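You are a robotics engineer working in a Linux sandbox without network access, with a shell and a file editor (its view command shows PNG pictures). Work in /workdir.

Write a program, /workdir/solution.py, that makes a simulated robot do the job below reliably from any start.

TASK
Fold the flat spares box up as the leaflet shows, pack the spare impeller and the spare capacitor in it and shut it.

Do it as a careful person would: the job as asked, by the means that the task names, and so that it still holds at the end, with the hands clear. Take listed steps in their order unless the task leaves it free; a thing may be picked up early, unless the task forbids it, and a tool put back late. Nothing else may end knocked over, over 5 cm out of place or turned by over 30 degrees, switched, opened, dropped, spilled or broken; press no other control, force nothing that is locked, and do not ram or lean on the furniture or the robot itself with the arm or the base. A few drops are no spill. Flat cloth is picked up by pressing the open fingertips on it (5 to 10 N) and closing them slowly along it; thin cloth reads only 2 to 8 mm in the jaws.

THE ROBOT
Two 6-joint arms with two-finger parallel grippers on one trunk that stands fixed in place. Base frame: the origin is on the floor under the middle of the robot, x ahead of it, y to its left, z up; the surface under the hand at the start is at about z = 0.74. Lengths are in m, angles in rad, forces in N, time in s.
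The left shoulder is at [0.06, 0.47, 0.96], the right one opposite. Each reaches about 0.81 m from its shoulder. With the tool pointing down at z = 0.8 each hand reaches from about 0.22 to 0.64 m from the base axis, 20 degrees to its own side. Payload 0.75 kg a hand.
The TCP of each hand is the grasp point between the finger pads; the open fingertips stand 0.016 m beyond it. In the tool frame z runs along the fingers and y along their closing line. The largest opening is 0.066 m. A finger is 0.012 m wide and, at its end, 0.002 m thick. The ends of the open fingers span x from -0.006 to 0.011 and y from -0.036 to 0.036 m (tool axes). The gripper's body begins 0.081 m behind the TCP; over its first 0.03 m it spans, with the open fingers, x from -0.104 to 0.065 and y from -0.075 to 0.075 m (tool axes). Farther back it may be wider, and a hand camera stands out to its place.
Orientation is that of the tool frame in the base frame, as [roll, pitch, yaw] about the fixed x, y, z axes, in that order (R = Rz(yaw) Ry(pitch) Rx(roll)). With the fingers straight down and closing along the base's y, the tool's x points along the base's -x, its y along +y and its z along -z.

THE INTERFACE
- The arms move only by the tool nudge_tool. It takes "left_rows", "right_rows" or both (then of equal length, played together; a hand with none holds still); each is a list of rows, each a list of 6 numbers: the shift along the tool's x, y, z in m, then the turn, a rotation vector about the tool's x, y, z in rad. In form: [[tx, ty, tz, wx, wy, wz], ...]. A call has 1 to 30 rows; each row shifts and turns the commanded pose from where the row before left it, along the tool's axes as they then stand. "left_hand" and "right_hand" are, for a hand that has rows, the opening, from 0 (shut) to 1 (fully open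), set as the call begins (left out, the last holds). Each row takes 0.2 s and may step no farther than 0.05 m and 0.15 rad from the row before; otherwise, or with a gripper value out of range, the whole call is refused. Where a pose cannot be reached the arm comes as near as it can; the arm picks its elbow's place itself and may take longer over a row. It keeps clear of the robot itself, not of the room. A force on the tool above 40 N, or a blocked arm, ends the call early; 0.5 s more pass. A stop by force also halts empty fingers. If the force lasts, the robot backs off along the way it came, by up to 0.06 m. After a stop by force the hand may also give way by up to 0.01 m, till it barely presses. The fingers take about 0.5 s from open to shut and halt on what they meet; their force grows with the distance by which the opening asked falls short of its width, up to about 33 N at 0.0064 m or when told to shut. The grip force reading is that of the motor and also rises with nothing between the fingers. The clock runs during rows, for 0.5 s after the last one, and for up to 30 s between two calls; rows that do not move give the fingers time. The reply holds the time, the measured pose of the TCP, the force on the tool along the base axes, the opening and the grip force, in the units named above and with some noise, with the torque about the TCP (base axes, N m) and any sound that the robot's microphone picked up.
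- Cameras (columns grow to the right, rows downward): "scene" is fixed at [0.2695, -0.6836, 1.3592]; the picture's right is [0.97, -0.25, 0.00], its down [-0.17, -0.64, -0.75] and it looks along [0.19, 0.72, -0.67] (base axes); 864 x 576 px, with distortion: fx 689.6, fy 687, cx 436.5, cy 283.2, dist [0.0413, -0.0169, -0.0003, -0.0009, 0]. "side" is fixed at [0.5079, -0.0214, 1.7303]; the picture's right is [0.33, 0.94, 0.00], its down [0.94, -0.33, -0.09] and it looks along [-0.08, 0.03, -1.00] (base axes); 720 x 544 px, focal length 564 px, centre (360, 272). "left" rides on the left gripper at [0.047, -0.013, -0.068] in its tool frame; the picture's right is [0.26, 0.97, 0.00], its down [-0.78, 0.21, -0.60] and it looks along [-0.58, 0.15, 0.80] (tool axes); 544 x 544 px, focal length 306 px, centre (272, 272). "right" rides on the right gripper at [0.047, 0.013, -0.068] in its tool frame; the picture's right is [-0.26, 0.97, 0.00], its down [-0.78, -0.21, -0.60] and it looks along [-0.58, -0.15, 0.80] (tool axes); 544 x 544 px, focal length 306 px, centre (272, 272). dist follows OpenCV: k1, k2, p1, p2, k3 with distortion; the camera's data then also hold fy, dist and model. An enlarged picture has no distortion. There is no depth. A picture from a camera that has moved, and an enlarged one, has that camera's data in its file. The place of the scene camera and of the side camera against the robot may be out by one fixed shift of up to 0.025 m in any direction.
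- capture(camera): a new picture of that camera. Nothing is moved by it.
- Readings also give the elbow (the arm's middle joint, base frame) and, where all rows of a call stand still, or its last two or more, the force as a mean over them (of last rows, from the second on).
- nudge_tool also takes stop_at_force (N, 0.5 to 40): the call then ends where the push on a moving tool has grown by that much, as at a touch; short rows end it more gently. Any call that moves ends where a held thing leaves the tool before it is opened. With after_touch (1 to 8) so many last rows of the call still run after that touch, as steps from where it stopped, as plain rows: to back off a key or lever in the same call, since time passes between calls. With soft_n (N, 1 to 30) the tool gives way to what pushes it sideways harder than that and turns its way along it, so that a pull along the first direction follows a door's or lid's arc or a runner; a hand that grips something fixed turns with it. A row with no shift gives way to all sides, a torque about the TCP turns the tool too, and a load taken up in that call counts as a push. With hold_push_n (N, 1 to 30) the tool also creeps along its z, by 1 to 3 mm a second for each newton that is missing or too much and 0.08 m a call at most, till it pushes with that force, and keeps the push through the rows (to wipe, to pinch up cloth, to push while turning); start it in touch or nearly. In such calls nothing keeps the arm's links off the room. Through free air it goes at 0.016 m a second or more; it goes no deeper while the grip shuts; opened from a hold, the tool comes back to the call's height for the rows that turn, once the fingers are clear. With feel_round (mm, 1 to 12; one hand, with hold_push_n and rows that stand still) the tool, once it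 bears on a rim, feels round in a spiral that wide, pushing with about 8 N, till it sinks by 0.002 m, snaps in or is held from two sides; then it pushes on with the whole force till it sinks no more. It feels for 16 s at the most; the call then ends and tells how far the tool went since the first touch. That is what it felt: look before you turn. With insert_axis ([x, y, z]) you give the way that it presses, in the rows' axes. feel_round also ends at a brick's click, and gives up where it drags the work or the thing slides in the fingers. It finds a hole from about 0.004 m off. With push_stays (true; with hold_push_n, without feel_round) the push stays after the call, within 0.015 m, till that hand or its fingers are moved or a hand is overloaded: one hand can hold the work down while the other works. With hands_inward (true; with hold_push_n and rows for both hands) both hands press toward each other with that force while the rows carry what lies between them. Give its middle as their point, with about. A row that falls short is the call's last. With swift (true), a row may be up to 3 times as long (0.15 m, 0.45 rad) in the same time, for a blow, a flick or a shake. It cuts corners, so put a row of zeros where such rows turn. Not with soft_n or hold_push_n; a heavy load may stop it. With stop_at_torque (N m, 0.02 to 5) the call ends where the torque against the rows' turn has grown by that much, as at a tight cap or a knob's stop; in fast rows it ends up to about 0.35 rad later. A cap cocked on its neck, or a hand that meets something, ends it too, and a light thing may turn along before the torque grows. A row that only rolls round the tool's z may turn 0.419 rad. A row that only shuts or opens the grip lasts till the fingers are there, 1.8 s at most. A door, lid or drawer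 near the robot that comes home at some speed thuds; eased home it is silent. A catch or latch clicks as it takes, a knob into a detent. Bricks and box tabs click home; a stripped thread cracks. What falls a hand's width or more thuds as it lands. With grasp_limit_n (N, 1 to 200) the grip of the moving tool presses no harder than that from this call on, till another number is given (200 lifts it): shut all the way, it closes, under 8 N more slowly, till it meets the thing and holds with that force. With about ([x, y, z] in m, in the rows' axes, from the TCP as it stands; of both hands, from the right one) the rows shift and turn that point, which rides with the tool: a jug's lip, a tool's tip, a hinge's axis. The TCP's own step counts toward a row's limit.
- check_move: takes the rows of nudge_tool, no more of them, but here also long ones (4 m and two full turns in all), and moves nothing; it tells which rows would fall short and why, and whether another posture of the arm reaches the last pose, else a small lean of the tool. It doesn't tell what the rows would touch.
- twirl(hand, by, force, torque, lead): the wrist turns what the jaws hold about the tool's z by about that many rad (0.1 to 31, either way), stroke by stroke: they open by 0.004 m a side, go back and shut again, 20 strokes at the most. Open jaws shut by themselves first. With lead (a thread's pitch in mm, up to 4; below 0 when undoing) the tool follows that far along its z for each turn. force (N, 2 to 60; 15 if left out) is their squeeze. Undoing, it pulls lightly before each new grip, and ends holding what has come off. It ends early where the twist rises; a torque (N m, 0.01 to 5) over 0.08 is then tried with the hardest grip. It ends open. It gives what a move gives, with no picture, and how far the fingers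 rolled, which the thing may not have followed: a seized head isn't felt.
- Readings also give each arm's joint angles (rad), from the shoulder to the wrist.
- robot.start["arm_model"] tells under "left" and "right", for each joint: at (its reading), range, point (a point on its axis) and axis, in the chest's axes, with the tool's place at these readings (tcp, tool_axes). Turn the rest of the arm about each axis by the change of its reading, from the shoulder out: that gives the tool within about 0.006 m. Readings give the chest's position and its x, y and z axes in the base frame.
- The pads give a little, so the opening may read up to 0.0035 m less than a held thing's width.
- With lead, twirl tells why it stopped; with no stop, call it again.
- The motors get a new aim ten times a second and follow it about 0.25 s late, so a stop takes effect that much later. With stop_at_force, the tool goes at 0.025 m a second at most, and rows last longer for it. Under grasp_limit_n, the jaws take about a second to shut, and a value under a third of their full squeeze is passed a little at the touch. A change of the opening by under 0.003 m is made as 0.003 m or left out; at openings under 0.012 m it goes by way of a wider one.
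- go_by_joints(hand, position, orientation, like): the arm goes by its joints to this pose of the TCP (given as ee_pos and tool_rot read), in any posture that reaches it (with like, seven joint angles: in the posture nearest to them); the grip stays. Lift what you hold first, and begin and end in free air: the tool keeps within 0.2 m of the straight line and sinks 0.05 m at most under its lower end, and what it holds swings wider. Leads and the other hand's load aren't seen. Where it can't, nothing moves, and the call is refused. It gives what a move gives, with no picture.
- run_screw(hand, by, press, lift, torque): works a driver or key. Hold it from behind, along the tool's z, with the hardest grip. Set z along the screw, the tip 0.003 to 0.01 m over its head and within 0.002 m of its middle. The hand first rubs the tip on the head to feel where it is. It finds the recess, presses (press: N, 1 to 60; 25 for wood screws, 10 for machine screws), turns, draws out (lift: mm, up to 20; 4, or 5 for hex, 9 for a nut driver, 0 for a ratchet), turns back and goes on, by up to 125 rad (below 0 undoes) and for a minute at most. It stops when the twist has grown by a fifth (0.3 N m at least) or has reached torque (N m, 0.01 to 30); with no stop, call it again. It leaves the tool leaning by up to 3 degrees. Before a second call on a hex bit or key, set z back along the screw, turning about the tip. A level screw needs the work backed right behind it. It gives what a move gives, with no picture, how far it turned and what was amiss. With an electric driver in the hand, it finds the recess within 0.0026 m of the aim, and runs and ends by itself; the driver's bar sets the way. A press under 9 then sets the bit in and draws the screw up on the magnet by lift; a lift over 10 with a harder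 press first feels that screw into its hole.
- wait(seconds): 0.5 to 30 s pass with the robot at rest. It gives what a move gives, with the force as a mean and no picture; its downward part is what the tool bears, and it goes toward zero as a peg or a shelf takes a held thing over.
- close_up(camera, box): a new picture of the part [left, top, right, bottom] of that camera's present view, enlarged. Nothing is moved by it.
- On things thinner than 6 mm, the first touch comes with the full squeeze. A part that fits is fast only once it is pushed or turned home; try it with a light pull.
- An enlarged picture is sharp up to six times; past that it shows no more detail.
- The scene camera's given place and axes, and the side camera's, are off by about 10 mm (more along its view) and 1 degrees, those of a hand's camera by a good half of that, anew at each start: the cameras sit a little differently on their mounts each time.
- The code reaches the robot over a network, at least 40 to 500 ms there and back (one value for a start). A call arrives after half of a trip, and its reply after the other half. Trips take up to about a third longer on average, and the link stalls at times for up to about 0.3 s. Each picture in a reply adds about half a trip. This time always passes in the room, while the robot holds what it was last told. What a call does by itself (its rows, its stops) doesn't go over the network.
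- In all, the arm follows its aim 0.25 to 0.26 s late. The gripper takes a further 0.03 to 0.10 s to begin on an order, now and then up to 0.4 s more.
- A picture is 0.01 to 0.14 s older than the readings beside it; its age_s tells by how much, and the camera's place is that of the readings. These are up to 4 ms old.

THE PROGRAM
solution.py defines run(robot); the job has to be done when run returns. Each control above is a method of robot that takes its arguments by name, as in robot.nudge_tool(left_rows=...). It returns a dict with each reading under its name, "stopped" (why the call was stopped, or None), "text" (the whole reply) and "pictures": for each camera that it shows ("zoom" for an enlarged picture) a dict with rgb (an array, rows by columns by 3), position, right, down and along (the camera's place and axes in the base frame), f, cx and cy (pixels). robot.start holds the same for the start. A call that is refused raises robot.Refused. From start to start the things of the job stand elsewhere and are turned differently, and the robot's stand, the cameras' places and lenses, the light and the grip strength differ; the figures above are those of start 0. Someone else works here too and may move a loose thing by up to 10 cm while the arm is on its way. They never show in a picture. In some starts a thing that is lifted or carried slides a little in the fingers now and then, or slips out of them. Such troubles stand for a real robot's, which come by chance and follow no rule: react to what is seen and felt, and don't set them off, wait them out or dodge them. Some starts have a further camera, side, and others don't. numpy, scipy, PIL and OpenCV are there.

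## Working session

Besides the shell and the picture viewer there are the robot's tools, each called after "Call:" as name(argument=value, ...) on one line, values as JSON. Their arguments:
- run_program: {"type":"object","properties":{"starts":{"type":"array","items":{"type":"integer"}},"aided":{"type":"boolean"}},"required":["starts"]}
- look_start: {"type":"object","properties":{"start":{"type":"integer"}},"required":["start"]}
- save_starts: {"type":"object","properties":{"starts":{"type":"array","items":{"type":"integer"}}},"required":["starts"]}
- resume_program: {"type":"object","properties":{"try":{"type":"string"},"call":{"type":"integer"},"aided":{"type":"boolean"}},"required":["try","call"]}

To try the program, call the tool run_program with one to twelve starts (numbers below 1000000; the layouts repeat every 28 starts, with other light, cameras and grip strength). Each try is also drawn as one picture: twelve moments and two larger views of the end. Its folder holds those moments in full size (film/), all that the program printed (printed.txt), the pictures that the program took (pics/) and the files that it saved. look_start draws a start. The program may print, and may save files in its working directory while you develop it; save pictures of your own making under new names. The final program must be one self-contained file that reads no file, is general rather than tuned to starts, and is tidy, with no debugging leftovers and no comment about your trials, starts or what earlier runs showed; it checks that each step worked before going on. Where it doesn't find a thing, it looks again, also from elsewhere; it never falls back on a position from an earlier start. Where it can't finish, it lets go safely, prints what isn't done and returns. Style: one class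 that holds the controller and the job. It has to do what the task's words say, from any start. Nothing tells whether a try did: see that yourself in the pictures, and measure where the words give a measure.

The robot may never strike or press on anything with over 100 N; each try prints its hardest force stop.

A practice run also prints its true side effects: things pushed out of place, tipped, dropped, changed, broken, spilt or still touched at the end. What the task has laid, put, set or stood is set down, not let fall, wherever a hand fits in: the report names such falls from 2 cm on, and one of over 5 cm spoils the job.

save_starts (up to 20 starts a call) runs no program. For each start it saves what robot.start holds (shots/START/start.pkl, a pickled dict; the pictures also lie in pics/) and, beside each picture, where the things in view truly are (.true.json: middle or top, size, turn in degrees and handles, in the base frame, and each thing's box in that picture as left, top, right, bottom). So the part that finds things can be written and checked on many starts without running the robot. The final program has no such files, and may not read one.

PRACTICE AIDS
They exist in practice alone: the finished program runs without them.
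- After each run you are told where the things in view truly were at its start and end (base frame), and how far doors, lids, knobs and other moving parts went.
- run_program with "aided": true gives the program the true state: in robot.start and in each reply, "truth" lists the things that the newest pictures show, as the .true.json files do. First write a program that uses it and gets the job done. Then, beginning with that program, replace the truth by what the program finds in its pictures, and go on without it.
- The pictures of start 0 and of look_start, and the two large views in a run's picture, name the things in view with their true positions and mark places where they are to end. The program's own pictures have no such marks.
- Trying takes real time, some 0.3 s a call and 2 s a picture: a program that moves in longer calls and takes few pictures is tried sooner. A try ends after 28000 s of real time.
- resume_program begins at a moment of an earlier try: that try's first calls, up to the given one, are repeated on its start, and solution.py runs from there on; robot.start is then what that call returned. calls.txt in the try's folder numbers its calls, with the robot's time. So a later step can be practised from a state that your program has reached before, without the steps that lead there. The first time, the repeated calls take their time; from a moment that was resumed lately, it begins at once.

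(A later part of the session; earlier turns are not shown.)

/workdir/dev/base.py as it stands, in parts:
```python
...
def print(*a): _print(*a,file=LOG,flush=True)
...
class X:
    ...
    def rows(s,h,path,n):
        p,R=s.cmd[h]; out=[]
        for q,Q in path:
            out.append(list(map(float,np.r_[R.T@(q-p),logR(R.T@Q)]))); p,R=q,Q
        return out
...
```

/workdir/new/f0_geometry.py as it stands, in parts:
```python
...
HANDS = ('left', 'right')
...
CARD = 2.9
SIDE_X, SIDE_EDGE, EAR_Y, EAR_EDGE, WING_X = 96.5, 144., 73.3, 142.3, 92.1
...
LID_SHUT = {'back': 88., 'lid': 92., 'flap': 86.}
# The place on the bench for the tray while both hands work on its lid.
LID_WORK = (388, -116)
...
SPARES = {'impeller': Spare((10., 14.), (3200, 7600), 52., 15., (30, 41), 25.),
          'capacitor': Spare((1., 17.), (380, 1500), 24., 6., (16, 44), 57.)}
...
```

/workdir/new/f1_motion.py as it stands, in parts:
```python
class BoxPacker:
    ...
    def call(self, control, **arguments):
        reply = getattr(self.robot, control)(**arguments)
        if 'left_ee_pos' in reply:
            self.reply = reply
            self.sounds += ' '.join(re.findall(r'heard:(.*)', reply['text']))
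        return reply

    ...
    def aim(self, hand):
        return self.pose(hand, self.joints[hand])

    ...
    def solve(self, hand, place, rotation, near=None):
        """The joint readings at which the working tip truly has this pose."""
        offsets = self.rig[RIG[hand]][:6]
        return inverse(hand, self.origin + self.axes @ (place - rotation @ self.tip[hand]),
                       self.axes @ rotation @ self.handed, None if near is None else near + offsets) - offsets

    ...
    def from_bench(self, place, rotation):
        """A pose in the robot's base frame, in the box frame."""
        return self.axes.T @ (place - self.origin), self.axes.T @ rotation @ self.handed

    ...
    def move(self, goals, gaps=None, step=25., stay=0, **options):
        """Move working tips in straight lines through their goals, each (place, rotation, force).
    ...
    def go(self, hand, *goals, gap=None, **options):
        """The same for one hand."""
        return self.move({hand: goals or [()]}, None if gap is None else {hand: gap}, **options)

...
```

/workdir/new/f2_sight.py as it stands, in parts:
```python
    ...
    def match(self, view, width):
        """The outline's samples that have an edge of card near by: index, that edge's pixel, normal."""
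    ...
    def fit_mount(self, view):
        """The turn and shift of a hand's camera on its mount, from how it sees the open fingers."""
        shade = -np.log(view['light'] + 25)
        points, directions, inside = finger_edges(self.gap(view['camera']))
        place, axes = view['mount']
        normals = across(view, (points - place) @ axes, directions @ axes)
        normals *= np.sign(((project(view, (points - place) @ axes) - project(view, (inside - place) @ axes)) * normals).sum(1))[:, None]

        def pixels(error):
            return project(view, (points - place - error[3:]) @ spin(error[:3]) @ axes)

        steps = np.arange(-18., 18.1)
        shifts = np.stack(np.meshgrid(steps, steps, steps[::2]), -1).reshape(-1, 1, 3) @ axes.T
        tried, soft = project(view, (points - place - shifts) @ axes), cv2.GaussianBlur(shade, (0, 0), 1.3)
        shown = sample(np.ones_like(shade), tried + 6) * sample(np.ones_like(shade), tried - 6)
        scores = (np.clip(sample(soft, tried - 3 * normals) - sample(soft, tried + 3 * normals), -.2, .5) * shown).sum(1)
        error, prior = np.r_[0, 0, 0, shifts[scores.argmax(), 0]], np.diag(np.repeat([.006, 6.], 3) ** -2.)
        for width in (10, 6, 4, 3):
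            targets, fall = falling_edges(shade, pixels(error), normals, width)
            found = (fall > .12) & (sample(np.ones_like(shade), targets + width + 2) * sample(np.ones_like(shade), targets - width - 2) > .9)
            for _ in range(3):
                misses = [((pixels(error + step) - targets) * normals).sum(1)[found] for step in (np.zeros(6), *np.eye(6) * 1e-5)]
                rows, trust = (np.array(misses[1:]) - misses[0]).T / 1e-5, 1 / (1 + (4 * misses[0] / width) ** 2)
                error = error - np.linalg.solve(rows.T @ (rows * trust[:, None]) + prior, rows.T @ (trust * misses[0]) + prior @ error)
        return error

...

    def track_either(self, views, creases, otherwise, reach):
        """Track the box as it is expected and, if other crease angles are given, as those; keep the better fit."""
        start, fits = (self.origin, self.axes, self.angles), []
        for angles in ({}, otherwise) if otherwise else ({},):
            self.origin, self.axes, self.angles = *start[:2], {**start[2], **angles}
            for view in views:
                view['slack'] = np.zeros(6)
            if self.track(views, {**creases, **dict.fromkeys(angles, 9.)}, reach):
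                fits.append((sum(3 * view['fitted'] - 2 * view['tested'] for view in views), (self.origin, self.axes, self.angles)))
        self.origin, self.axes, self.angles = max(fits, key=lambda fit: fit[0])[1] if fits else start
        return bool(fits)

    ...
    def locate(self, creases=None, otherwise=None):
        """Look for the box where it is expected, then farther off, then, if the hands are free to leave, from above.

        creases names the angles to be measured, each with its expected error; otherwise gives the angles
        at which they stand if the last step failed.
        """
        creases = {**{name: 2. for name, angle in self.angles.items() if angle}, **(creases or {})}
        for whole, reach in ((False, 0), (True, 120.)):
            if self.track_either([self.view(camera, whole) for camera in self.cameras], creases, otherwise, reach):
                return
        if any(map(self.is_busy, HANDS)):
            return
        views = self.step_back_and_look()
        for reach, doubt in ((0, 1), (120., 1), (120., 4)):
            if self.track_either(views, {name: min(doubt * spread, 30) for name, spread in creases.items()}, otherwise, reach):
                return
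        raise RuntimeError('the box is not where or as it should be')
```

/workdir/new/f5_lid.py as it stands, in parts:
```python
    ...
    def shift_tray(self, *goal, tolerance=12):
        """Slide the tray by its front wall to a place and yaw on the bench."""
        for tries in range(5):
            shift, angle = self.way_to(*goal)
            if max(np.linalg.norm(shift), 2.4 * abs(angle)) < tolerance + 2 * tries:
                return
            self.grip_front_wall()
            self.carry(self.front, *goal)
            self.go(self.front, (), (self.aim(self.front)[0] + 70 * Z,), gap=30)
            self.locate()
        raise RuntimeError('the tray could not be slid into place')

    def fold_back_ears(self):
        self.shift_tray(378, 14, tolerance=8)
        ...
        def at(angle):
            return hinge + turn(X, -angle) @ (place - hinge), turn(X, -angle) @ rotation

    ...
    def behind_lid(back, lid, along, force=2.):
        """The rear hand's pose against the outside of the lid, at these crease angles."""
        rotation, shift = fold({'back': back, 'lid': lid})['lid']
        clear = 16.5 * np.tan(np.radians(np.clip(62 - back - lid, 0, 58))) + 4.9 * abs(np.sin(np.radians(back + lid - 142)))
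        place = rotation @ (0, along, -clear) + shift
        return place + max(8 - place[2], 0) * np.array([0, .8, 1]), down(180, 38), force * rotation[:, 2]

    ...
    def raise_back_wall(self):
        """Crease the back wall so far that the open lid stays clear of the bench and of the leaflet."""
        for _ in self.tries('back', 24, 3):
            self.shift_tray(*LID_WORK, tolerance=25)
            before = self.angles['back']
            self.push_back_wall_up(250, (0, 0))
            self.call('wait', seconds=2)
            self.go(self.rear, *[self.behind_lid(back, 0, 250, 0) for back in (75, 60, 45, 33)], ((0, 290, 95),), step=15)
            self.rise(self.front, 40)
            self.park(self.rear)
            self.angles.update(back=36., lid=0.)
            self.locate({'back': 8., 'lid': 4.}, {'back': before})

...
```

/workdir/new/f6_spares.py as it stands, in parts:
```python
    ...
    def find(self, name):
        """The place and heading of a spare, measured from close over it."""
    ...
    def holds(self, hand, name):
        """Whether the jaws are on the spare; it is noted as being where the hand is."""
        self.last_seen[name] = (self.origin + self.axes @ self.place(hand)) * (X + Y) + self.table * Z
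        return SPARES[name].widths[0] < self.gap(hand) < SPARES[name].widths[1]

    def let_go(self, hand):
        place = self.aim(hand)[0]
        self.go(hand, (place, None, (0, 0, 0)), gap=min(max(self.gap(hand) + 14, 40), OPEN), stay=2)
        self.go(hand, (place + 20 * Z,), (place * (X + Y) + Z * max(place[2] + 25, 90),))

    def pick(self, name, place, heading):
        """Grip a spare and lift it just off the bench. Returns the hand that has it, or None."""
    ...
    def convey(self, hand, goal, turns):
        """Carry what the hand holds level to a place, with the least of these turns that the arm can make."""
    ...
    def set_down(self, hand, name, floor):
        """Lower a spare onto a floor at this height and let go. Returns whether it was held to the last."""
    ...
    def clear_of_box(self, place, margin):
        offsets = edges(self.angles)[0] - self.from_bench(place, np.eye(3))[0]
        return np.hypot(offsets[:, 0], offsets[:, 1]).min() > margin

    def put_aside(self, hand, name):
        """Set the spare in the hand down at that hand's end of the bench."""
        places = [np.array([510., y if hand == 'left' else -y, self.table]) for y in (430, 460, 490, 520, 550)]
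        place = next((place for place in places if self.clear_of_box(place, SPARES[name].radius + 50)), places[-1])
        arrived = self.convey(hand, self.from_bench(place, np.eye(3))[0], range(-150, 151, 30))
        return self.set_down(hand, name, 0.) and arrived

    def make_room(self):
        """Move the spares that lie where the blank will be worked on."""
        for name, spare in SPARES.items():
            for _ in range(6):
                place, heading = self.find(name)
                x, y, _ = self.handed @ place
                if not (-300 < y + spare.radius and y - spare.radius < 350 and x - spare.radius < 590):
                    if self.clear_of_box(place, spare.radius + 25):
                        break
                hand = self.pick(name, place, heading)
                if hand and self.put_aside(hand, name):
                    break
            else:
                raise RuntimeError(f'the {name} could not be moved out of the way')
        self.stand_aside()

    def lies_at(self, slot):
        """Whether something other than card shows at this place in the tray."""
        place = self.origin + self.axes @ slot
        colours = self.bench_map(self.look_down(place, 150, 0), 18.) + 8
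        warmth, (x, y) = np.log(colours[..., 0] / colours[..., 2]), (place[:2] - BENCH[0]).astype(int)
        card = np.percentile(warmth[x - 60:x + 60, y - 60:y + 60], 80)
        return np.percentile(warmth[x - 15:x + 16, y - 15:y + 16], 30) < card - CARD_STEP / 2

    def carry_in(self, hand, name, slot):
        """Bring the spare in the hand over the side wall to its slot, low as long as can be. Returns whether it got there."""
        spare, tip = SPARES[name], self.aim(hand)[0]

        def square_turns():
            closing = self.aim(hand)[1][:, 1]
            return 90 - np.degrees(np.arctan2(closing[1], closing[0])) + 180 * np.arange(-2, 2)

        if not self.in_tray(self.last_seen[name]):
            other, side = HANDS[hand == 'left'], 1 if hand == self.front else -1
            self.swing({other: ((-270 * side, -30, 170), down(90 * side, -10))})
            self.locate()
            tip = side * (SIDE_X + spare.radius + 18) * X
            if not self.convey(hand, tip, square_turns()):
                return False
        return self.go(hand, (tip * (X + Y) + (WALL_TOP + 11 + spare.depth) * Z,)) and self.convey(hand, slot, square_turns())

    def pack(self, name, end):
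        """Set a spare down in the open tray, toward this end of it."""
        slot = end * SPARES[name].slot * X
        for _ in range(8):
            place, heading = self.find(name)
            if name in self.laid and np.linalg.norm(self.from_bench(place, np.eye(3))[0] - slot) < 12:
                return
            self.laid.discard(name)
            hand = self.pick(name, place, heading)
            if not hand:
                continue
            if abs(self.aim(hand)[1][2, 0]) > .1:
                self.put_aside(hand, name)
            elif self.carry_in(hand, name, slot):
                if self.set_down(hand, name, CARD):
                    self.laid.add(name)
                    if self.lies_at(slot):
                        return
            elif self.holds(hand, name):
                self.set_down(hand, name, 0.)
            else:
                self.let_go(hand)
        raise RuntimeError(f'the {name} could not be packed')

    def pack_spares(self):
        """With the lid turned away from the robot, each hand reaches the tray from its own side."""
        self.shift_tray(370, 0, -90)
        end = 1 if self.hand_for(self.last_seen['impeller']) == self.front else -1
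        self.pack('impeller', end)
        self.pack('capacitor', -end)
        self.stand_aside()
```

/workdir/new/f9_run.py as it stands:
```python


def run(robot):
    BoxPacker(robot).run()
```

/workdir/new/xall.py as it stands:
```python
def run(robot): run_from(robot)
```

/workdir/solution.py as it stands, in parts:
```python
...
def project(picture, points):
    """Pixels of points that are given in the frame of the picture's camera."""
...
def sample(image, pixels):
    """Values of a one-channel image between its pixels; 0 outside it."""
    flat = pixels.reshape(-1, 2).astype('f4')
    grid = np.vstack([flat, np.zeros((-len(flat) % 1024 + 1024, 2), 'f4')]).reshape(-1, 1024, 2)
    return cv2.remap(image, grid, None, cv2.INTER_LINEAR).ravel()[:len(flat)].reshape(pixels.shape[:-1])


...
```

View /workdir/tmp/m.png

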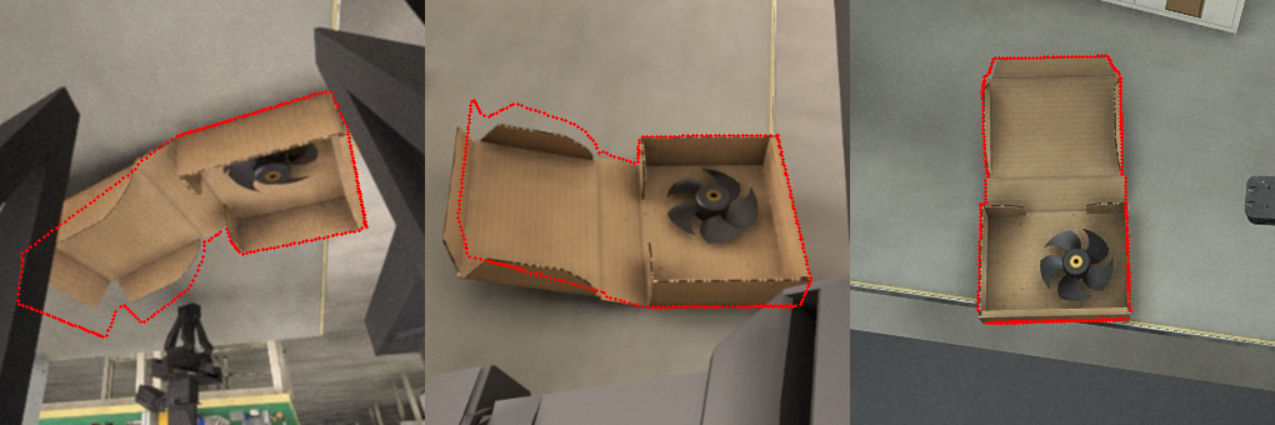

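```bash
cd /workdir/new; python - <<'E'
def sub(p,a,b):
    s=open(p).read(); assert s.count(a)==1,(p,a,s.count(a)); open(p,'w').write(s.replace(a,b))
sub('f2_sight.py','''        at which they stand if the last step failed.
        """''','''        at which they stand if the last step failed. Returns whether the box was seen.
        """''')
sub('f2_sight.py','''creases, otherwise, reach):
                return
        if any(map(self.is_busy, HANDS)):
            return
''','''creases, otherwise, reach):
                return True
        if any(map(self.is_busy, HANDS)):
            return False
''')
sub('f2_sight.py','''in creases.items()}, otherwise, reach):
                return
''','''in creases.items()}, otherwise, reach):
                return True
''')
sub('f0_geometry.py','''# The place on the bench for the tray while''','''# How far the creases of the open lid may be out when a hand has worked beside it.
LID_DOUBT = {'back': 8., 'lid': 4.}
# The place on the bench for the tray while''')
sub('f5_lid.py',"self.locate({'back': 8., 'lid': 4.}, {'back': before})","self.locate(LID_DOUBT, {'back': before})")
sub('f6_spares.py','''        """Move the spares that lie where the blank will be worked on."""''','''        """Move the spares that lie where the blank will be worked on or where its open lid will stand."""''')
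sub('f6_spares.py','''                x, y, _ = self.handed @ place
                if not (-300 < y + spare.radius and y - spare.radius < 350 and x - spare.radius < 590):
                    if self.clear_of_box(place, spare.radius + 25):
                        break
''','''                in_the_way = -300 - spare.radius < (self.handed @ place)[1] < 350 + spare.radius
                if not in_the_way and self.clear_of_box(place, spare.radius + 25):
                    break
''')
sub('f6_spares.py','''            self.locate()
            tip = side * (SIDE_X + spare.radius + 18) * X
            if not self.convey(hand, tip, square_turns()):
''','''            tip = side * (SIDE_X + spare.radius + 18) * X
            if not (self.locate(LID_DOUBT) and self.convey(hand, tip, square_turns())):
''')
s=open('f6_spares.py').read()
a=s.index('    def pack(self, name, end):'); b=s.index('    def pack_spares(self):')
s=s[:a]+'''    def deliver(self, hand, name, slot):
        """Set the spare in the hand down in its slot; one that is gripped aslant first goes to where an upright hand reaches it."""
        if abs(self.aim(hand)[1][2, 0]) > .1:
            self.put_aside(hand, name)
        elif self.carry_in(hand, name, slot):
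            if self.set_down(hand, name, CARD):
                self.laid.add(name)
        elif self.holds(hand, name):
            self.set_down(hand, name, 0.)
        else:
            self.let_go(hand)

    def pack(self, name, end):
        """Bring a spare into the open tray, toward this end of it, and see that it lies there."""
        slot = end * SPARES[name].slot * X
        for _ in range(8):
            place, heading = self.find(name)
            if name in self.laid and np.linalg.norm(self.from_bench(place, np.eye(3))[0] - slot) < 12:
                return
            self.laid.discard(name)
            hand = self.pick(name, place, heading)
            if hand:
                self.deliver(hand, name, slot)
            self.locate(LID_DOUBT)
            if name in self.laid and self.lies_at(slot):
                return
        raise RuntimeError(f'the {name} could not be packed')

'''+s[b:]
open('f6_spares.py','w').write(s)
E
./mk.sh xall.py | tail -4; cat x13.py; sed -n 1,41p dv1.py | cut -c1-220
```

```text
DONE shut_lid 834 cpu 1
The box is folded, packed and shut.
 
time 841
def run(robot):
    s=Dev(robot,STATE)
    for h in HANDS: s.restart(h)
    s.angles={('side',FAR):12.}; s.locate({('side',FAR):5.})
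    for d in (-1.4,-2.,-2.6,-1.,-3.2,-1.4,-2.,-2.6,-1.,-1.7):
        s.place_blank(392,-10,14)
        ok=s.grip_ear_edges(FAR,-22,42+d); log('TRY',d,ok,s.angles)
        if ok: s.rise(s.rear,70,gap=52); s.locate({('side',FAR):5.})
LOG=open('log.txt','w'); DRY=False; STATE=None
def log(*a): print(*a,file=LOG,flush=True)
I=lambda v:','.join(str(int(round(e))) for e in v)
class Dev(BoxPacker):
    calls=0; quiet=False
    def __init__(s,robot,state=None):
        super().__init__(robot); s.truth={}; s.oldA={}; s.oldP=''; s.grip={h:66 for h in HANDS}; s.first=robot.start['pictures']; s.note(robot.start)
        if state: s.__dict__.update(state); robot.start['pictures']=s.first; s.quiet=s.keep_views=False
    def note(s,r):
        for t in r.get('truth',[]) or []: s.truth[t['name'].replace('flat spares box','').strip()]=t
    def call(s,name,**kw):
        s.calls+=1; r=super().call(name,**kw); s.note(r)
        if r.get('stopped'): log('STOP',r['stopped'][:150])
        if name in('nudge_tool','wait'):
            ex=[l[:200] for l in r['text'].split('\n') if l and not l.startswith(('left_','right_','left joints','right joints','chest','clock','stops so','stopped in'))]
            if ex: log('   TEXT',ex)
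        return r
    def mark(s,name):
        if DRY: return
        d={k:v for k,v in s.__dict__.items() if k not in('robot','reply')}; d['calls']=s.calls
        d['first']={c:{**p,'rgb':np.zeros((*p['rgb'].shape[:2],0),'u1')} for c,p in s.first.items()}
        pickle.dump(d,open(f'state_{name}.pkl','wb')); log('MARK',name,s.calls)
    def trueA(s):
        f=lambda n:n if isinstance(n,str) or s.front=='right' else (n[0],-n[1])
        return {f(TRUE[k]):v['now'] for k,v in s.truth.items() if k in TRUE}
    def info(s):
        if '' not in s.truth: return ''
        t=s.truth['']; A=s.trueA(); ch={k:v for k,v in A.items() if abs(v-s.oldA.get(k,0))>1.5}; s.oldA.update(ch)
        now=f"@{I(np.array(t['centre'])*1000)} {t['yaw']:.0f} {t['tilt']} rel {I((s.axes.T@(np.array(t['centre'])*1000-s.origin))[:2])}"; old=s.oldP; s.oldP=now
        return '| '+' '.join(f'{short(k)}={v:.0f}' for k,v in ch.items())+(' '+now if now!=old else '')
    def where(s):
        f=sys._getframe(2)
        while f.f_code.co_name in('go','move','swing','swing_joints','follow','track','track_either','locate'): f=f.f_back
        return f.f_code.co_name[:11]+':'+str(f.f_lineno-f.f_code.co_firstlineno)
    def follow(s,paths,gaps,**kw):
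        s.grip.update(gaps); tag=s.where()
        if DRY: s.clear({h:[q for q,_ in v] for h,v in paths.items()},tag)
        ok=super().follow(paths,gaps,**kw)
        if not DRY and not s.quiet and not tag.startswith(('find_bl','survey','approach','park','look_d','stand_a')):
            for h in paths: p=s.place(h); log(f"{tag} {h[0]} {I(p)} e{I(p-s.aim(h)[0])} F{I(s.push(h))} g{s.gap(h):.1f}/{s.reply[h+'_finger_force']:.0f}",s.info())
        return ok
```

Call:
run_program(starts=[100,49,116,124], aided=true)

```text
start 100: the program ran to its end; ended at 1190 s after 589 calls; force stops 0; side effects: none; picture: runs/093_start100/film.png
truly, at the start (base frame, m): flat spares box middle [0.416, 0.01, 0.741], turned 3.0 degrees; spare impeller middle [0.376, -0.29, 0.752], turned 26.0 degrees; flat spares box inside top [0.416, 0.012, 0.743], turned 3.0 degrees; spare capacitor middle [0.625, 0.237, 0.752], turned -154.0 degrees; flat spares box inner wall middle [0.425, -0.143, 0.741], turned to 0.0 degrees (shut 90.0, open 0.0); flat spares box wall top middle [0.424, -0.117, 0.741], turned to -0.0 degrees (shut 90.0, open 0.0); flat spares box front wall middle [0.422, -0.09, 0.741], turned to -0.0 degrees (shut 90.0, open 0.0); flat spares box left front ear middle [0.302, -0.099, 0.741], turned to -0.0 degrees (shut 90.0, open 0.0); flat spares box left lid wing middle [0.294, 0.201, 0.741], turned to 0.0 degrees (shut 90.0, open 0.0); flat spares box left back ear middle [0.29, 0.102, 0.741], turned to 0.0 degrees (shut 90.0, open 0.0); flat spares box lid middle [0.404, 0.205, 0.741], turned to 0.0 degrees (shut 90.0, open 0.0); flat spares box back wall middle [0.41, 0.11, 0.741], turned to -0.0 degrees (shut 90.0, open 0.0); flat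 spares box right front ear middle [0.542, -0.085, 0.741], turned to -0.0 degrees (shut 90.0, open 0.0); flat spares box left side middle [0.296, 0.003, 0.741], turned to 0.0 degrees (shut 90.0, open 0.0); flat spares box lid flap middle [0.399, 0.295, 0.741], turned to 0.0 degrees (shut 90.0, open 0.0); flat spares box right lid wing middle [0.514, 0.215, 0.741], turned to 0.0 degrees (shut 90.0, open 0.0)
truly, at the end (base frame, m): flat spares box middle [0.386, -0.088, 0.741], turned -1.0 degrees; spare impeller middle [0.415, -0.093, 0.755], turned 30.0 degrees; flat spares box inside top [0.386, -0.087, 0.743], turned -1.0 degrees; spare capacitor middle [0.328, -0.09, 0.755], turned -1.0 degrees; flat spares box wall top middle [0.385, -0.162, 0.789], turned to 86.2 degrees (shut 90.0, open 0.0); flat spares box left front ear middle [0.317, -0.161, 0.765], turned to 89.6 degrees (shut 90.0, open 0.0); flat spares box front wall middle [0.385, -0.165, 0.765], turned to 89.4 degrees (shut 90.0, open 0.0); flat spares box inner wall middle [0.385, -0.158, 0.766], turned to 92.9 degrees (shut 90.0, open 0.0); flat spares box lid flap middle [0.385, -0.154, 0.764], turned to 85.1 degrees (shut 90.0, open 0.0); flat spares box right front ear middle [0.452, -0.163, 0.765], turned to 89.6 degrees (shut 90.0, open 0.0); flat spares box lid middle [0.386, -0.081, 0.786], turned to 94.6 degrees (shut 90.0, open 0.0); flat spares box left side middle [0.289, -0.087, 0.765], turned to 89.6 degrees (shut 90.0, open 0.0); flat spares box left lid wing middle [0.295, -0.083, 0.768], turned to 95.4 degrees (shut 90.0, open 0.0); flat spares box right lid wing middle [0.474, -0.085, 0.768], turned to 100.8 degrees (shut 90.0, open 0.0); flat spares box right side middle [0.482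, -0.09, 0.765], turned to 89.6 degrees (shut 90.0, open 0.0); flat spares box left back ear middle [0.316, -0.014, 0.765], turned to 89.4 degrees (shut 90.0, open 0.0)
truly, parts that move: flat spares box inner wall turns from 90 (shut) to 0 (open) degrees: 0 at the start, 0 to 109.2 on the way, 92.9 at the end; flat spares box wall top turns from 90 (shut) to 0 (open) degrees: -0 at the start, -0 to 98.6 on the way, 86.2 at the end; flat spares box front wall turns from 90 (shut) to 0 (open) degrees: -0 at the start, -0 to 90.7 on the way, 89.4 at the end; flat spares box left front ear turns from 90 (shut) to 0 (open) degrees: -0 at the start, -62.3 to 160 on the way, 89.6 at the end; flat spares box left lid wing turns from 90 (shut) to 0 (open) degrees: 0 at the start, 0 to 163.5 on the way, 95.4 at the end; flat spares box left back ear turns from 90 (shut) to 0 (open) degrees: 0 at the start, -62.2 to 159.6 on the way, 89.4 at the end; flat spares box lid turns from 90 (shut) to 0 (open) degrees: 0 at the start, -0.7 to 94.6 on the way, 94.6 at the end; flat spares box back wall turns from 90 (shut) to 0 (open) degrees: -0 at the start, -1.2 to 90.5 on the way, 87.5 at the end
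The box is folded, packed and shut.

start 49: the program ran to its end; ended at 962 s after 621 calls; force stops 0; side effects: none; picture: runs/093_start49/film.png
truly, at the start (base frame, m): flat spares box middle [0.434, 0.031, 0.741], turned 157.0 degrees; spare impeller middle [0.533, -0.337, 0.752], turned 160.0 degrees; flat spares box inside top [0.433, 0.03, 0.743], turned 157.0 degrees; spare capacitor middle [0.66, 0.15, 0.752], turned 101.0 degrees; flat spares box lid middle [0.356, -0.148, 0.741], turned to 0.0 degrees (shut 90.0, open 0.0); flat spares box right lid wing middle [0.254, -0.107, 0.741], turned to 0.0 degrees (shut 90.0, open 0.0); flat spares box lid flap middle [0.32, -0.231, 0.741], turned to 0.0 degrees (shut 90.0, open 0.0); flat spares box back wall middle [0.394, -0.061, 0.741], turned to -0.0 degrees (shut 90.0, open 0.0); flat spares box right back ear middle [0.284, -0.013, 0.741], turned to 0.0 degrees (shut 90.0, open 0.0); flat spares box left lid wing middle [0.456, -0.194, 0.741], turned to 0.0 degrees (shut 90.0, open 0.0); flat spares box left back ear middle [0.504, -0.108, 0.741], turned to 0.0 degrees (shut 90.0, open 0.0); flat spares box right side middle [0.323, 0.079, 0.741], turned to 0.0 degrees (shut 90.0, open 0.0); flat spares box left side middle [0.544, -0.016, 0.741], turned to 0.0 degrees (shut 90.0, open 0.0); flat spares box front wall middle [0.473, 0.124, 0.741], turned to -0.0 degrees (shut 90.0, open 0.0); flat spares box right front ear middle [0.364, 0.173, 0.741], turned to -0.0 degrees (shut 90.0, open 0.0); flat spares box wall top middle [0.484, 0.148, 0.741], turned to -0.0 degrees (shut 90.0, open 0.0)
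truly, at the end (base frame, m): flat spares box middle [0.398, 0.09, 0.741], turned -180.0 degrees; spare impeller middle [0.371, 0.092, 0.755], turned 163.0 degrees; spare capacitor middle [0.456, 0.093, 0.755], turned 0.0 degrees; flat spares box wall top middle [0.397, 0.164, 0.789], turned to 84.2 degrees (shut 90.0, open 0.0); flat spares box right front ear middle [0.33, 0.163, 0.765], turned to 89.6 degrees (shut 90.0, open 0.0); flat spares box front wall middle [0.397, 0.167, 0.765], turned to 89.4 degrees (shut 90.0, open 0.0); flat spares box inner wall middle [0.397, 0.16, 0.766], turned to 94.9 degrees (shut 90.0, open 0.0); flat spares box lid flap middle [0.397, 0.155, 0.765], turned to 85.3 degrees (shut 90.0, open 0.0); flat spares box left front ear middle [0.465, 0.164, 0.765], turned to 89.6 degrees (shut 90.0, open 0.0); flat spares box lid middle [0.398, 0.083, 0.786], turned to 94.4 degrees (shut 90.0, open 0.0); flat spares box right side middle [0.301, 0.09, 0.765], turned to 89.5 degrees (shut 90.0, open 0.0); flat spares box right lid wing middle [0.307, 0.085, 0.768], turned to 94.7 degrees (shut 90.0, open 0.0); flat spares box left lid wing middle [0.487, 0.086, 0.768], turned to 99.1 degrees (shut 90.0, open 0.0); flat spares box left side middle [0.495, 0.091, 0.765], turned to 89.5 degrees (shut 90.0, open 0.0); flat spares box right back ear middle [0.328, 0.016, 0.765], turned to 89.4 degrees (shut 90.0, open 0.0); flat spares box back wall middle [0.398, 0.012, 0.765], turned to 87.5 degrees (shut 90.0, open 0.0)
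truly, parts that move: flat spares box lid turns from 90 (shut) to 0 (open) degrees: 0 at the start, -0.8 to 94.4 on the way, 94.4 at the end; flat spares box right lid wing turns from 90 (shut) to 0 (open) degrees: 0 at the start, 0 to 161.7 on the way, 94.7 at the end; flat spares box lid flap turns from 90 (shut) to 0 (open) degrees: 0 at the start, 0 to 111 on the way, 85.3 at the end; flat spares box back wall turns from 90 (shut) to 0 (open) degrees: -0 at the start, -1.3 to 90.5 on the way, 87.5 at the end; flat spares box right back ear turns from 90 (shut) to 0 (open) degrees: 0 at the start, -57.4 to 160.2 on the way, 89.4 at the end; flat spares box left lid wing turns from 90 (shut) to 0 (open) degrees: 0 at the start, 0 to 172 on the way, 99.1 at the end; flat spares box left back ear turns from 90 (shut) to 0 (open) degrees: 0 at the start, -69.3 to 157.6 on the way, 89.4 at the end; flat spares box right side turns from 90 (shut) to 0 (open) degrees: 0 at the start, -1.4 to 154.2 on the way, 89.5 at the end
The box is folded, packed and shut.

start 116: the program ran to its end; ended at 1227 s after 644 calls; force stops 0; side effects: none; picture: runs/093_start116/film.png
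truly, at the start (base frame, m): flat spares box middle [0.402, 0.002, 0.741], turned 33.0 degrees; spare impeller middle [0.652, -0.211, 0.752], turned -87.0 degrees; flat spares box inside top [0.401, 0.003, 0.743], turned 33.0 degrees; spare capacitor middle [0.52, 0.293, 0.752], turned 132.0 degrees
truly, at the end (base frame, m): flat spares box middle [0.391, -0.091, 0.741], turned -1.0 degrees; spare impeller middle [0.422, -0.094, 0.755], turned -103.0 degrees; flat spares box inside top [0.391, -0.089, 0.743], turned -1.0 degrees; spare capacitor middle [0.333, -0.094, 0.755], turned 179.0 degrees; flat spares box wall top middle [0.39, -0.165, 0.789], turned to 85.8 degrees (shut 90.0, open 0.0); flat spares box left front ear middle [0.322, -0.163, 0.765], turned to 89.6 degrees (shut 90.0, open 0.0); flat spares box front wall middle [0.389, -0.168, 0.765], turned to 89.4 degrees (shut 90.0, open 0.0); flat spares box inner wall middle [0.39, -0.161, 0.766], turned to 93.3 degrees (shut 90.0, open 0.0); flat spares box lid flap middle [0.39, -0.156, 0.765], turned to 85.6 degrees (shut 90.0, open 0.0); flat spares box lid middle [0.391, -0.084, 0.786], turned to 94.1 degrees (shut 90.0, open 0.0); flat spares box left side middle [0.294, -0.089, 0.765], turned to 89.5 degrees (shut 90.0, open 0.0); flat spares box left lid wing middle [0.301, -0.085, 0.769], turned to 97.5 degrees (shut 90.0, open 0.0); flat spares box right lid wing middle [0.48, -0.088, 0.769], turned to 99.5 degrees (shut 90.0, open 0.0); flat spares box right side middle [0.488, -0.093, 0.765], turned to 89.5 degrees (shut 90.0, open 0.0); flat spares box left back ear middle [0.322, -0.016, 0.765], turned to 89.4 degrees (shut 90.0, open 0.0); flat spares box back wall middle [0.392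, -0.014, 0.765], turned to 87.5 degrees (shut 90.0, open 0.0)
truly, parts that move: flat spares box left front ear turns from 90 (shut) to 0 (open) degrees: -0 at the start, -53.9 to 159.7 on the way, 89.6 at the end; flat spares box lid turns from 90 (shut) to 0 (open) degrees: -0 at the start, -0.8 to 94.1 on the way, 94.1 at the end; flat spares box back wall turns from 90 (shut) to 0 (open) degrees: -0 at the start, -0.8 to 90.5 on the way, 87.5 at the end; flat spares box left side turns from 90 (shut) to 0 (open) degrees: 0 at the start, -0.9 to 153.1 on the way, 89.5 at the end; flat spares box right lid wing turns from 90 (shut) to 0 (open) degrees: 0 at the start, 0 to 170.5 on the way, 99.5 at the end; flat spares box right back ear turns from 90 (shut) to 0 (open) degrees: 0 at the start, -70.6 to 158.6 on the way, 89.4 at the end; flat spares box front wall turns from 90 (shut) to 0 (open) degrees: -0 at the start, -0 to 90.8 on the way, 89.4 at the end; flat spares box lid flap turns from 90 (shut) to 0 (open) degrees: 0 at the start, 0 to 108.9 on the way, 85.6 at the end
The box is folded, packed and shut.

start 124: the program ran to its end; ended at 1063 s after 623 calls; force stops 0; side effects: none; picture: runs/093_start124/film.png
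truly, at the start (base frame, m): flat spares box middle [0.423, 0.078, 0.741], turned 3.0 degrees; spare impeller middle [0.4, -0.296, 0.752], turned -11.0 degrees; flat spares box inside top [0.423, 0.08, 0.743], turned 3.0 degrees; spare capacitor middle [0.664, 0.337, 0.752], turned 168.0 degrees; flat spares box lid middle [0.413, 0.273, 0.741], turned to 0.0 degrees (shut 90.0, open 0.0); flat spares box right lid wing middle [0.523, 0.281, 0.741], turned to 0.0 degrees (shut 90.0, open 0.0); flat spares box lid flap middle [0.408, 0.363, 0.741], turned to 0.0 degrees (shut 90.0, open 0.0); flat spares box back wall middle [0.418, 0.178, 0.741], turned to -0.0 degrees (shut 90.0, open 0.0); flat spares box right back ear middle [0.538, 0.184, 0.741], turned to 0.0 degrees (shut 90.0, open 0.0); flat spares box left lid wing middle [0.303, 0.27, 0.741], turned to 0.0 degrees (shut 90.0, open 0.0); flat spares box left back ear middle [0.298, 0.171, 0.741], turned to 0.0 degrees (shut 90.0, open 0.0); flat spares box left front ear middle [0.308, -0.03, 0.741], turned to -0.0 degrees (shut 90.0, open 0.0); flat spares box right side middle [0.543, 0.084, 0.741], turned to 0.0 degrees (shut 90.0, open 0.0); flat spares box left side middle [0.303, 0.072, 0.741], turned to 0.0 degrees (shut 90.0, open 0.0); flat spares box wall top middle [0.429, -0.049, 0.741], turned to -0.0 degrees (shut 90.0, open 0.0); flat spares box inner wall middle [0.431, -0.075, 0.741], turned to 0.0 degrees (shut 90.0, open 0.0)
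truly, at the end (base frame, m): flat spares box middle [0.4, -0.085, 0.741], turned 0.0 degrees; spare impeller middle [0.43, -0.091, 0.755], turned -11.0 degrees; flat spares box inside top [0.4, -0.083, 0.743], turned 0.0 degrees; spare capacitor middle [0.342, -0.086, 0.755], turned -180.0 degrees; flat spares box wall top middle [0.399, -0.158, 0.789], turned to 86.0 degrees (shut 90.0, open 0.0); flat spares box left front ear middle [0.332, -0.158, 0.765], turned to 89.6 degrees (shut 90.0, open 0.0); flat spares box front wall middle [0.399, -0.162, 0.765], turned to 89.4 degrees (shut 90.0, open 0.0); flat spares box inner wall middle [0.399, -0.155, 0.766], turned to 94.0 degrees (shut 90.0, open 0.0); flat spares box lid flap middle [0.399, -0.15, 0.766], turned to 84.7 degrees (shut 90.0, open 0.0); flat spares box right front ear middle [0.467, -0.159, 0.765], turned to 89.6 degrees (shut 90.0, open 0.0); flat spares box lid middle [0.4, -0.078, 0.787], turned to 94.0 degrees (shut 90.0, open 0.0); flat spares box left side middle [0.303, -0.084, 0.765], turned to 89.6 degrees (shut 90.0, open 0.0); flat spares box left lid wing middle [0.309, -0.08, 0.769], turned to 95.4 degrees (shut 90.0, open 0.0); flat spares box right lid wing middle [0.489, -0.081, 0.769], turned to 98.4 degrees (shut 90.0, open 0.0); flat spares box right side middle [0.496, -0.085, 0.765], turned to 89.4 degrees (shut 90.0, open 0.0); flat spares box left back ear middle [0.33, -0.011, 0.765], turned to 89.4 degrees (shut 90.0, open 0.0)
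truly, parts that move: flat spares box lid turns from 90 (shut) to 0 (open) degrees: 0 at the start, -0.7 to 94 on the way, 94 at the end; flat spares box right lid wing turns from 90 (shut) to 0 (open) degrees: 0 at the start, 0 to 169.8 on the way, 98.4 at the end; flat spares box lid flap turns from 90 (shut) to 0 (open) degrees: 0 at the start, 0 to 106.5 on the way, 84.7 at the end; flat spares box back wall turns from 90 (shut) to 0 (open) degrees: -0 at the start, -3.2 to 90.5 on the way, 87.4 at the end; flat spares box right back ear turns from 90 (shut) to 0 (open) degrees: 0 at the start, -70.6 to 157.6 on the way, 89.4 at the end; flat spares box left lid wing turns from 90 (shut) to 0 (open) degrees: 0 at the start, 0 to 163.1 on the way, 95.4 at the end; flat spares box left back ear turns from 90 (shut) to 0 (open) degrees: 0 at the start, -62.8 to 160.4 on the way, 89.4 at the end; flat spares box left front ear turns from 90 (shut) to 0 (open) degrees: -0 at the start, -62.9 to 160.9 on the way, 89.6 at the end
The box is folded, packed and shut.
```

```bash
cd /workdir; for s in 100 49 116 124; do echo "== $s"; grep -h "see pack\|see carry_in\|FAIL\|STOP\|heard: [^c]\|see measure" runs/093_start$s/log.txt | cut -c1-130; done
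```

```text
== 100
STOP stopped in row 11 (left hand): the force on the tool changed by as much as was asked; the commanded pose now lies on the row'
  see fold_side:7 170 FAIL 36/75 7/8 164/243 164/220 moved 0,0 err 7,-3 0.2 side+=20(94) ear+=0(-40) rear+=0(-40) | 
  see carry_in:12 481 ok 213/215 0/0 143/187 276/278 moved 1,-1 err 9,-5 0.3 ear-=96(90) top=92(87) back=34(34) lid=0(-0) |  @362,
  see pack:11 492 ok 217/220 45/47 141/201 232/255 moved 0,1 err 9,-4 0.3 ear-=96(90) rear+=93(89) top=92(87) back=34(34) lid=0(-0
  see carry_in:12 511 ok 0/0 203/208 247/254 267/272 moved -2,2 err 7,-3 0.4 ear-=96(90) rear+=93(89) top=92(87) back=34(34) lid=-
  see pack:11 522 ok 33/34 202/208 204/229 236/255 moved 0,0 err 8,-3 0.5 ear-=96(90) rear+=93(89) top=92(87) back=34(34) lid=-0(-
  see measure_lid:3 570 ok 24/24 55/56 203/212 138/139 moved 2,-10 err 7,-3 -0.3 side-=94(90) back=87(87) lid=92(92) wing-=90(95) 
  see measure_lid:3 570 FAIL 23/23 54/55 73/138 86/198 moved 0,0 err 5,7 -0.4 back=51(87) lid=48(92) wing-=90(95) wing+=90(101) fl
  see measure_lid:3 586 ok 27/27 193/198 207/217 137/138 moved 0,0 err 6,-3 -0.2 back=87(88) lid=92(95) wing-=90(95) wing+=90(101)
  see measure_lid:3 586 FAIL 27/27 128/243 91/142 154/197 moved 0,0 err 7,-2 -0.4 back=51(88) lid=48(95) wing-=90(95) wing+=90(101
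== 49
STOP stopped in row 5 (left hand): the force on the tool changed by as much as was asked; the commanded pose now lies on the row's
  see carry_in:12 513 ok 207/224 0/0 162/265 240/241 moved 0,-1 err 1,-1 0.2 top=93(85) inner=90(94) back=34(34) lid=1(-0) |  @370
STOP stopped in row 6 (right hand): the force on the tool changed by as much as was asked; the commanded pose now lies on the row'
  see pack:11 526 ok 209/230 49/59 244/262 206/227 moved 0,1 err 1,-1 0.3 top=93(85) inner=90(94) back=34(34) lid=1(-0) | 
  see carry_in:12 543 ok 1/18 216/236 163/194 239/240 moved 0,1 err 1,0 0.4 top=93(85) inner=90(94) back=33(34) lid=1(-0) |  @370,
  see pack:11 554 ok 86/94 222/244 166/220 208/237 moved 0,0 err 0,0 0.4 top=92(85) inner=90(94) back=33(34) lid=1(-0) |  @370,4,7
  see measure_lid:3 602 ok 35/35 22/22 96/139 119/125 moved 2,8 err 1,0 -0.4 side+=93(89) top=90(84) inner=90(95) back=88(87) lid=
  see measure_lid:3 602 FAIL 34/34 15/23 17/80 100/178 moved 0,0 err -1,-8 -0.4 top=90(84) inner=90(95) back=51(87) lid=48(92) win
  see measure_lid:3 618 ok 201/202 23/23 115/164 127/135 moved -1,0 err 0,-1 -0.5 top=90(84) inner=90(95) back=88(88) lid=93(94) w
  see measure_lid:3 618 FAIL 144/247 0/69 101/162 90/133 moved 0,0 err 0,0 -0.4 top=90(84) inner=90(95) back=51(88) lid=48(94) win
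== 116
STOP stopped in row 8 (right hand): the force on the tool changed by as much as was asked; the commanded pose now lies on the row'
  see place_blank:19 118 FAIL 25/61 24/88 28/249 18/242 moved 0,0 err -20,4 12.0  |  @402,-4,742 12 0 rel 20,-4
  see fold_side:7 224 FAIL 32/95 4/4 155/209 169/239 moved 0,0 err 5,2 0.3 side+=20(94) ear+=0(-38) rear+=0(-38) |  @381,-20,741 0
  see carry_in:12 526 ok 222/242 0/0 220/254 309/312 moved -1,-1 err 5,1 -0.6 back=34(34) lid=0(-0) | 
  see pack:11 537 ok 228/250 61/65 200/245 269/298 moved 0,1 err 5,1 -0.5 rear+=95(90) back=34(34) lid=1(-0) | 
  see carry_in:12 555 ok 0/0 204/227 262/271 315/321 moved -2,1 err 3,3 -0.4 rear+=95(90) back=34(34) lid=1(-0) |  @366,-4,741 -90
  see pack:11 566 ok 115/147 203/228 181/229 272/311 moved 2,-1 err 4,2 -0.3 back=34(34) lid=-0(-0) |  @366,-4,741 -90 0 rel 2,-4
  see approach:4 576 FAIL 0/0 43/43 222/257 260/305 moved 0,0 err 4,2 -0.3  | 
  see approach:4 580 FAIL 0/0 43/43 270/325 287/354 moved 0,0 err 4,2 -0.3  | 
  see measure_lid:3 625 ok 41/41 61/69 188/192 140/141 moved 3,-7 err 5,2 -0.5 side+=94(89) back=87(87) lid=93(92) wing-=90(98) wi
  see measure_lid:3 625 FAIL 25/44 56/61 118/174 100/171 moved 0,0 err 2,10 -0.4 back=51(87) lid=48(92) wing-=90(98) wing+=90(100)
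  see measure_lid:3 641 ok 43/43 191/199 207/209 138/138 moved -2,-1 err 3,2 -0.4 back=87(88) lid=92(94) wing-=90(98) wing+=90(100
  see measure_lid:3 641 FAIL 29/45 141/241 116/165 99/169 moved 0,0 err 5,3 -0.5 back=51(88) lid=48(94) wing-=90(98) wing+=90(100)
== 124
  see fold_side:7 199 FAIL 33/60 0/0 158/229 186/264 moved 0,0 err -4,-2 -0.2 side-=20(93) ear-=0(-35) rear-=0(-35) |  @381,-17,74
  see fold_side:7 212 FAIL 30/75 2/3 154/243 164/241 moved 0,0 err -1,-3 1.2 side+=20(94) ear+=0(-39) rear+=0(-39) |  @380,-16,741
  see carry_in:12 514 ok 225/228 0/0 244/264 241/283 moved 0,0 err -2,-3 -0.1 side+=95(89) ear-=95(90) ear+=95(90) rear+=94(89) to
STOP stopped in row 5 (right hand): the force on the tool changed by as much as was asked; the commanded pose now lies on the row'
  see pack:11 527 ok 221/226 42/49 198/221 222/273 moved 0,-1 err -1,-4 -0.2 side+=95(89) ear-=95(90) ear+=95(90) rear+=94(89) top
  see carry_in:12 546 ok 0/0 221/232 153/215 241/285 moved 0,3 err -1,-1 -0.1 side+=94(89) ear-=95(90) ear+=95(90) rear+=94(89) to
  see pack:11 557 ok 68/81 221/239 143/224 225/284 moved 0,0 err -2,-1 -0.1 ear-=95(90) ear+=95(90) back=35(34) lid=-1(-0) wing+=1
  see measure_lid:3 604 ok 15/15 38/40 144/155 138/140 moved 2,-8 err -3,-2 0.6 inner=90(94) back=87(87) lid=91(92) wing-=90(96) w
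  see measure_lid:3 604 ok 17/31 38/40 122/133 97/159 moved 1,-8 err -3,-2 0.6 inner=90(94) back=44(87) lid=48(92) wing-=90(96) wi
  see measure_lid:3 620 ok 17/17 200/208 107/161 137/139 moved -1,0 err -3,-2 0.5 inner=90(94) back=87(87) lid=91(94) wing-=90(95)
  see measure_lid:3 620 FAIL 16/30 134/238 62/153 100/161 moved 0,0 err -2,-1 0.6 inner=90(94) back=51(87) lid=48(94) wing-=90(95)
```

```bash
cd /workdir; python - <<'E'
import glob,re
rs=[]
for f in glob.glob('runs/0[789]*/log.txt'):
    for l in open(f):
        m=re.match(r'\s+see (carry_in|pack):\d+ \d+ (\w+) ((?:\d+/\d+ )+)',l)
        if m:
            p=[tuple(map(int,x.split('/'))) for x in m[3].split()]
            rs.append((round(sum(a for a,b in p)/max(sum(b for a,b in p),1),2),m[1],m[2],f[5:-8],len(p)))
rs.sort(); print(len(rs)); print(*rs[:12],sep='\n')
E
```

```text
131
(0.79, 'pack', 'ok', '093_start124', 4)
(0.8, 'carry_in', 'ok', '072_start0', 4)
(0.8, 'carry_in', 'ok', '072_start0', 4)
(0.8, 'carry_in', 'ok', '075_start8', 4)
(0.8, 'carry_in', 'ok', '077_start3', 4)
(0.81, 'carry_in', 'ok', '074_start1', 4)
(0.81, 'carry_in', 'ok', '074_start13', 4)
(0.82, 'carry_in', 'ok', '075_start14', 4)
(0.82, 'carry_in', 'ok', '075_start3', 4)
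(0.82, 'carry_in', 'ok', '075_start3', 4)
(0.82, 'carry_in', 'ok', '077_start13', 4)
(0.82, 'carry_in', 'ok', '087_start38', 4)
```

```bash
cd /workdir/new; awk 'length>132 {print FILENAME":"FNR":"length": "$0}' f[0-9]_*.py
```

```text
f1_motion.py:128:135:             reply = self.call('nudge_tool', **{hand + '_rows': r[first:first + 30] for hand, r in rows.items()}, **openings, **options)
f2_sight.py:194:137:         normals *= np.sign(((project(view, (points - place) @ axes) - project(view, (inside - place) @ axes)) * normals).sum(1))[:, None]
f2_sight.py:207:141:             found = (fall > .12) & (sample(np.ones_like(shade), targets + width + 2) * sample(np.ones_like(shade), targets - width - 2) > .9)
f2_sight.py:211:135:                 error = error - np.linalg.solve(rows.T @ (rows * trust[:, None]) + prior, rows.T @ (trust * misses[0]) + prior @ error)
f5_lid.py:48:151:         self.move({hand: [at(16), at(8), at(0)], pin: [(self.aim(pin)[0] + (0, 10, 70) * np.array(k), None, (0, 0, 0)) for k in (.2, .6, 1)]}, step=12)
f5_lid.py:166:133:             self.go(rear, *[self.behind_lid(90, *at) for at in ((10, 235), (20, 215), (30, 198), (42, along), (55, along))], step=10)
```

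```bash
cd /workdir/new; python - <<'E'
def sub(p,a,b):
    s=open(p).read(); assert s.count(a)==1,(p,a,s.count(a)); open(p,'w').write(s.replace(a,b))
sub('f1_motion.py',"""            reply = self.call('nudge_tool', **{hand + '_rows': r[first:first + 30] for hand, r in rows.items()}, **openings, **options)
""","""            batch = {hand + '_rows': own[first:first + 30] for hand, own in rows.items()}
            reply = self.call('nudge_tool', **batch, **openings, **options)
""")
sub('f2_sight.py',"""        normals *= np.sign(((project(view, (points - place) @ axes) - project(view, (inside - place) @ axes)) * normals).sum(1))[:, None]
""","""        outward = project(view, (points - place) @ axes) - project(view, (inside - place) @ axes)
        normals *= np.sign((outward * normals).sum(1))[:, None]

        def shown(at, margin):
            return sample(np.ones_like(shade), at + margin) * sample(np.ones_like(shade), at - margin)
""")
sub('f2_sight.py',"""        shown = sample(np.ones_like(shade), tried + 6) * sample(np.ones_like(shade), tried - 6)
        scores = (np.clip(sample(soft, tried - 3 * normals) - sample(soft, tried + 3 * normals), -.2, .5) * shown).sum(1)
""","""        falls = np.clip(sample(soft, tried - 3 * normals) - sample(soft, tried + 3 * normals), -.2, .5)
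        scores = (falls * shown(tried, 6)).sum(1)
""")
sub('f2_sight.py',"""(fall > .12) & (sample(np.ones_like(shade), targets + width + 2) * sample(np.ones_like(shade), targets - width - 2) > .9)""","""(fall > .12) & (shown(targets, width + 2) > .9)""")
sub('f2_sight.py',"""                error = error - np.linalg.solve(rows.T @ (rows * trust[:, None]) + prior, rows.T @ (trust * misses[0]) + prior @ error)
""","""                weight, pull = rows.T @ (rows * trust[:, None]) + prior, rows.T @ (trust * misses[0]) + prior @ error
                error = error - np.linalg.solve(weight, pull)
""")
sub('f5_lid.py',"""        self.move({hand: [at(16), at(8), at(0)], pin: [(self.aim(pin)[0] + (0, 10, 70) * np.array(k), None, (0, 0, 0)) for k in (.2, .6, 1)]}, step=12)
""","""        lifts = [(self.aim(pin)[0] + part * (10 * Y + 70 * Z), None, (0, 0, 0)) for part in (.2, .6, 1)]
        self.move({hand: [at(16), at(8), at(0)], pin: lifts}, step=12)
""")
sub('f5_lid.py',"""            self.go(rear, *[self.behind_lid(90, *at) for at in ((10, 235), (20, 215), (30, 198), (42, along), (55, along))], step=10)
""","""            way = (10, 235), (20, 215), (30, 198), (42, along), (55, along)
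            self.go(rear, *[self.behind_lid(90, *at) for at in way], step=10)
""")
E
./mk.sh xall.py | tail -3; cd ..; timeout 500 python dev/replay.py runs/092_start100 | tail -1 | cut -c1-260; cd new; cat f[0-8]_*.py f9_run.py > ../solution.py; cd ..; cp solution.py dev/clean_094.py; python - <<'E'
import re,ast
s=open('/workdir/solution.py').read(); ast.parse(s)
print([n for n in set(re.findall(r'def (\w+)',s))|set(re.findall(r'\b([A-Z][A-Z_]{2,})\b',s)) if len(re.findall(r'\b'+n+r'\b',s))<2], len(s.splitlines()), 'truth' in s)
E
```

```text
The box is folded, packed and shut.
 
time 841
   rig [-0.009, -0.001, 0.001, 0.033, -0.033, 0.038, -0.001, -0.0, -0.012, -4.467, 3.587, -3.489, 0.007, 0.005, -0.002, -0.038, -0.024, -0.07, 0.005, -0.006, -0.004, 6.736, 0.901, -2.537]
['CHAIN_APPROX_NONE', 'RETR_LIST', '__init__'] 1690 False
```

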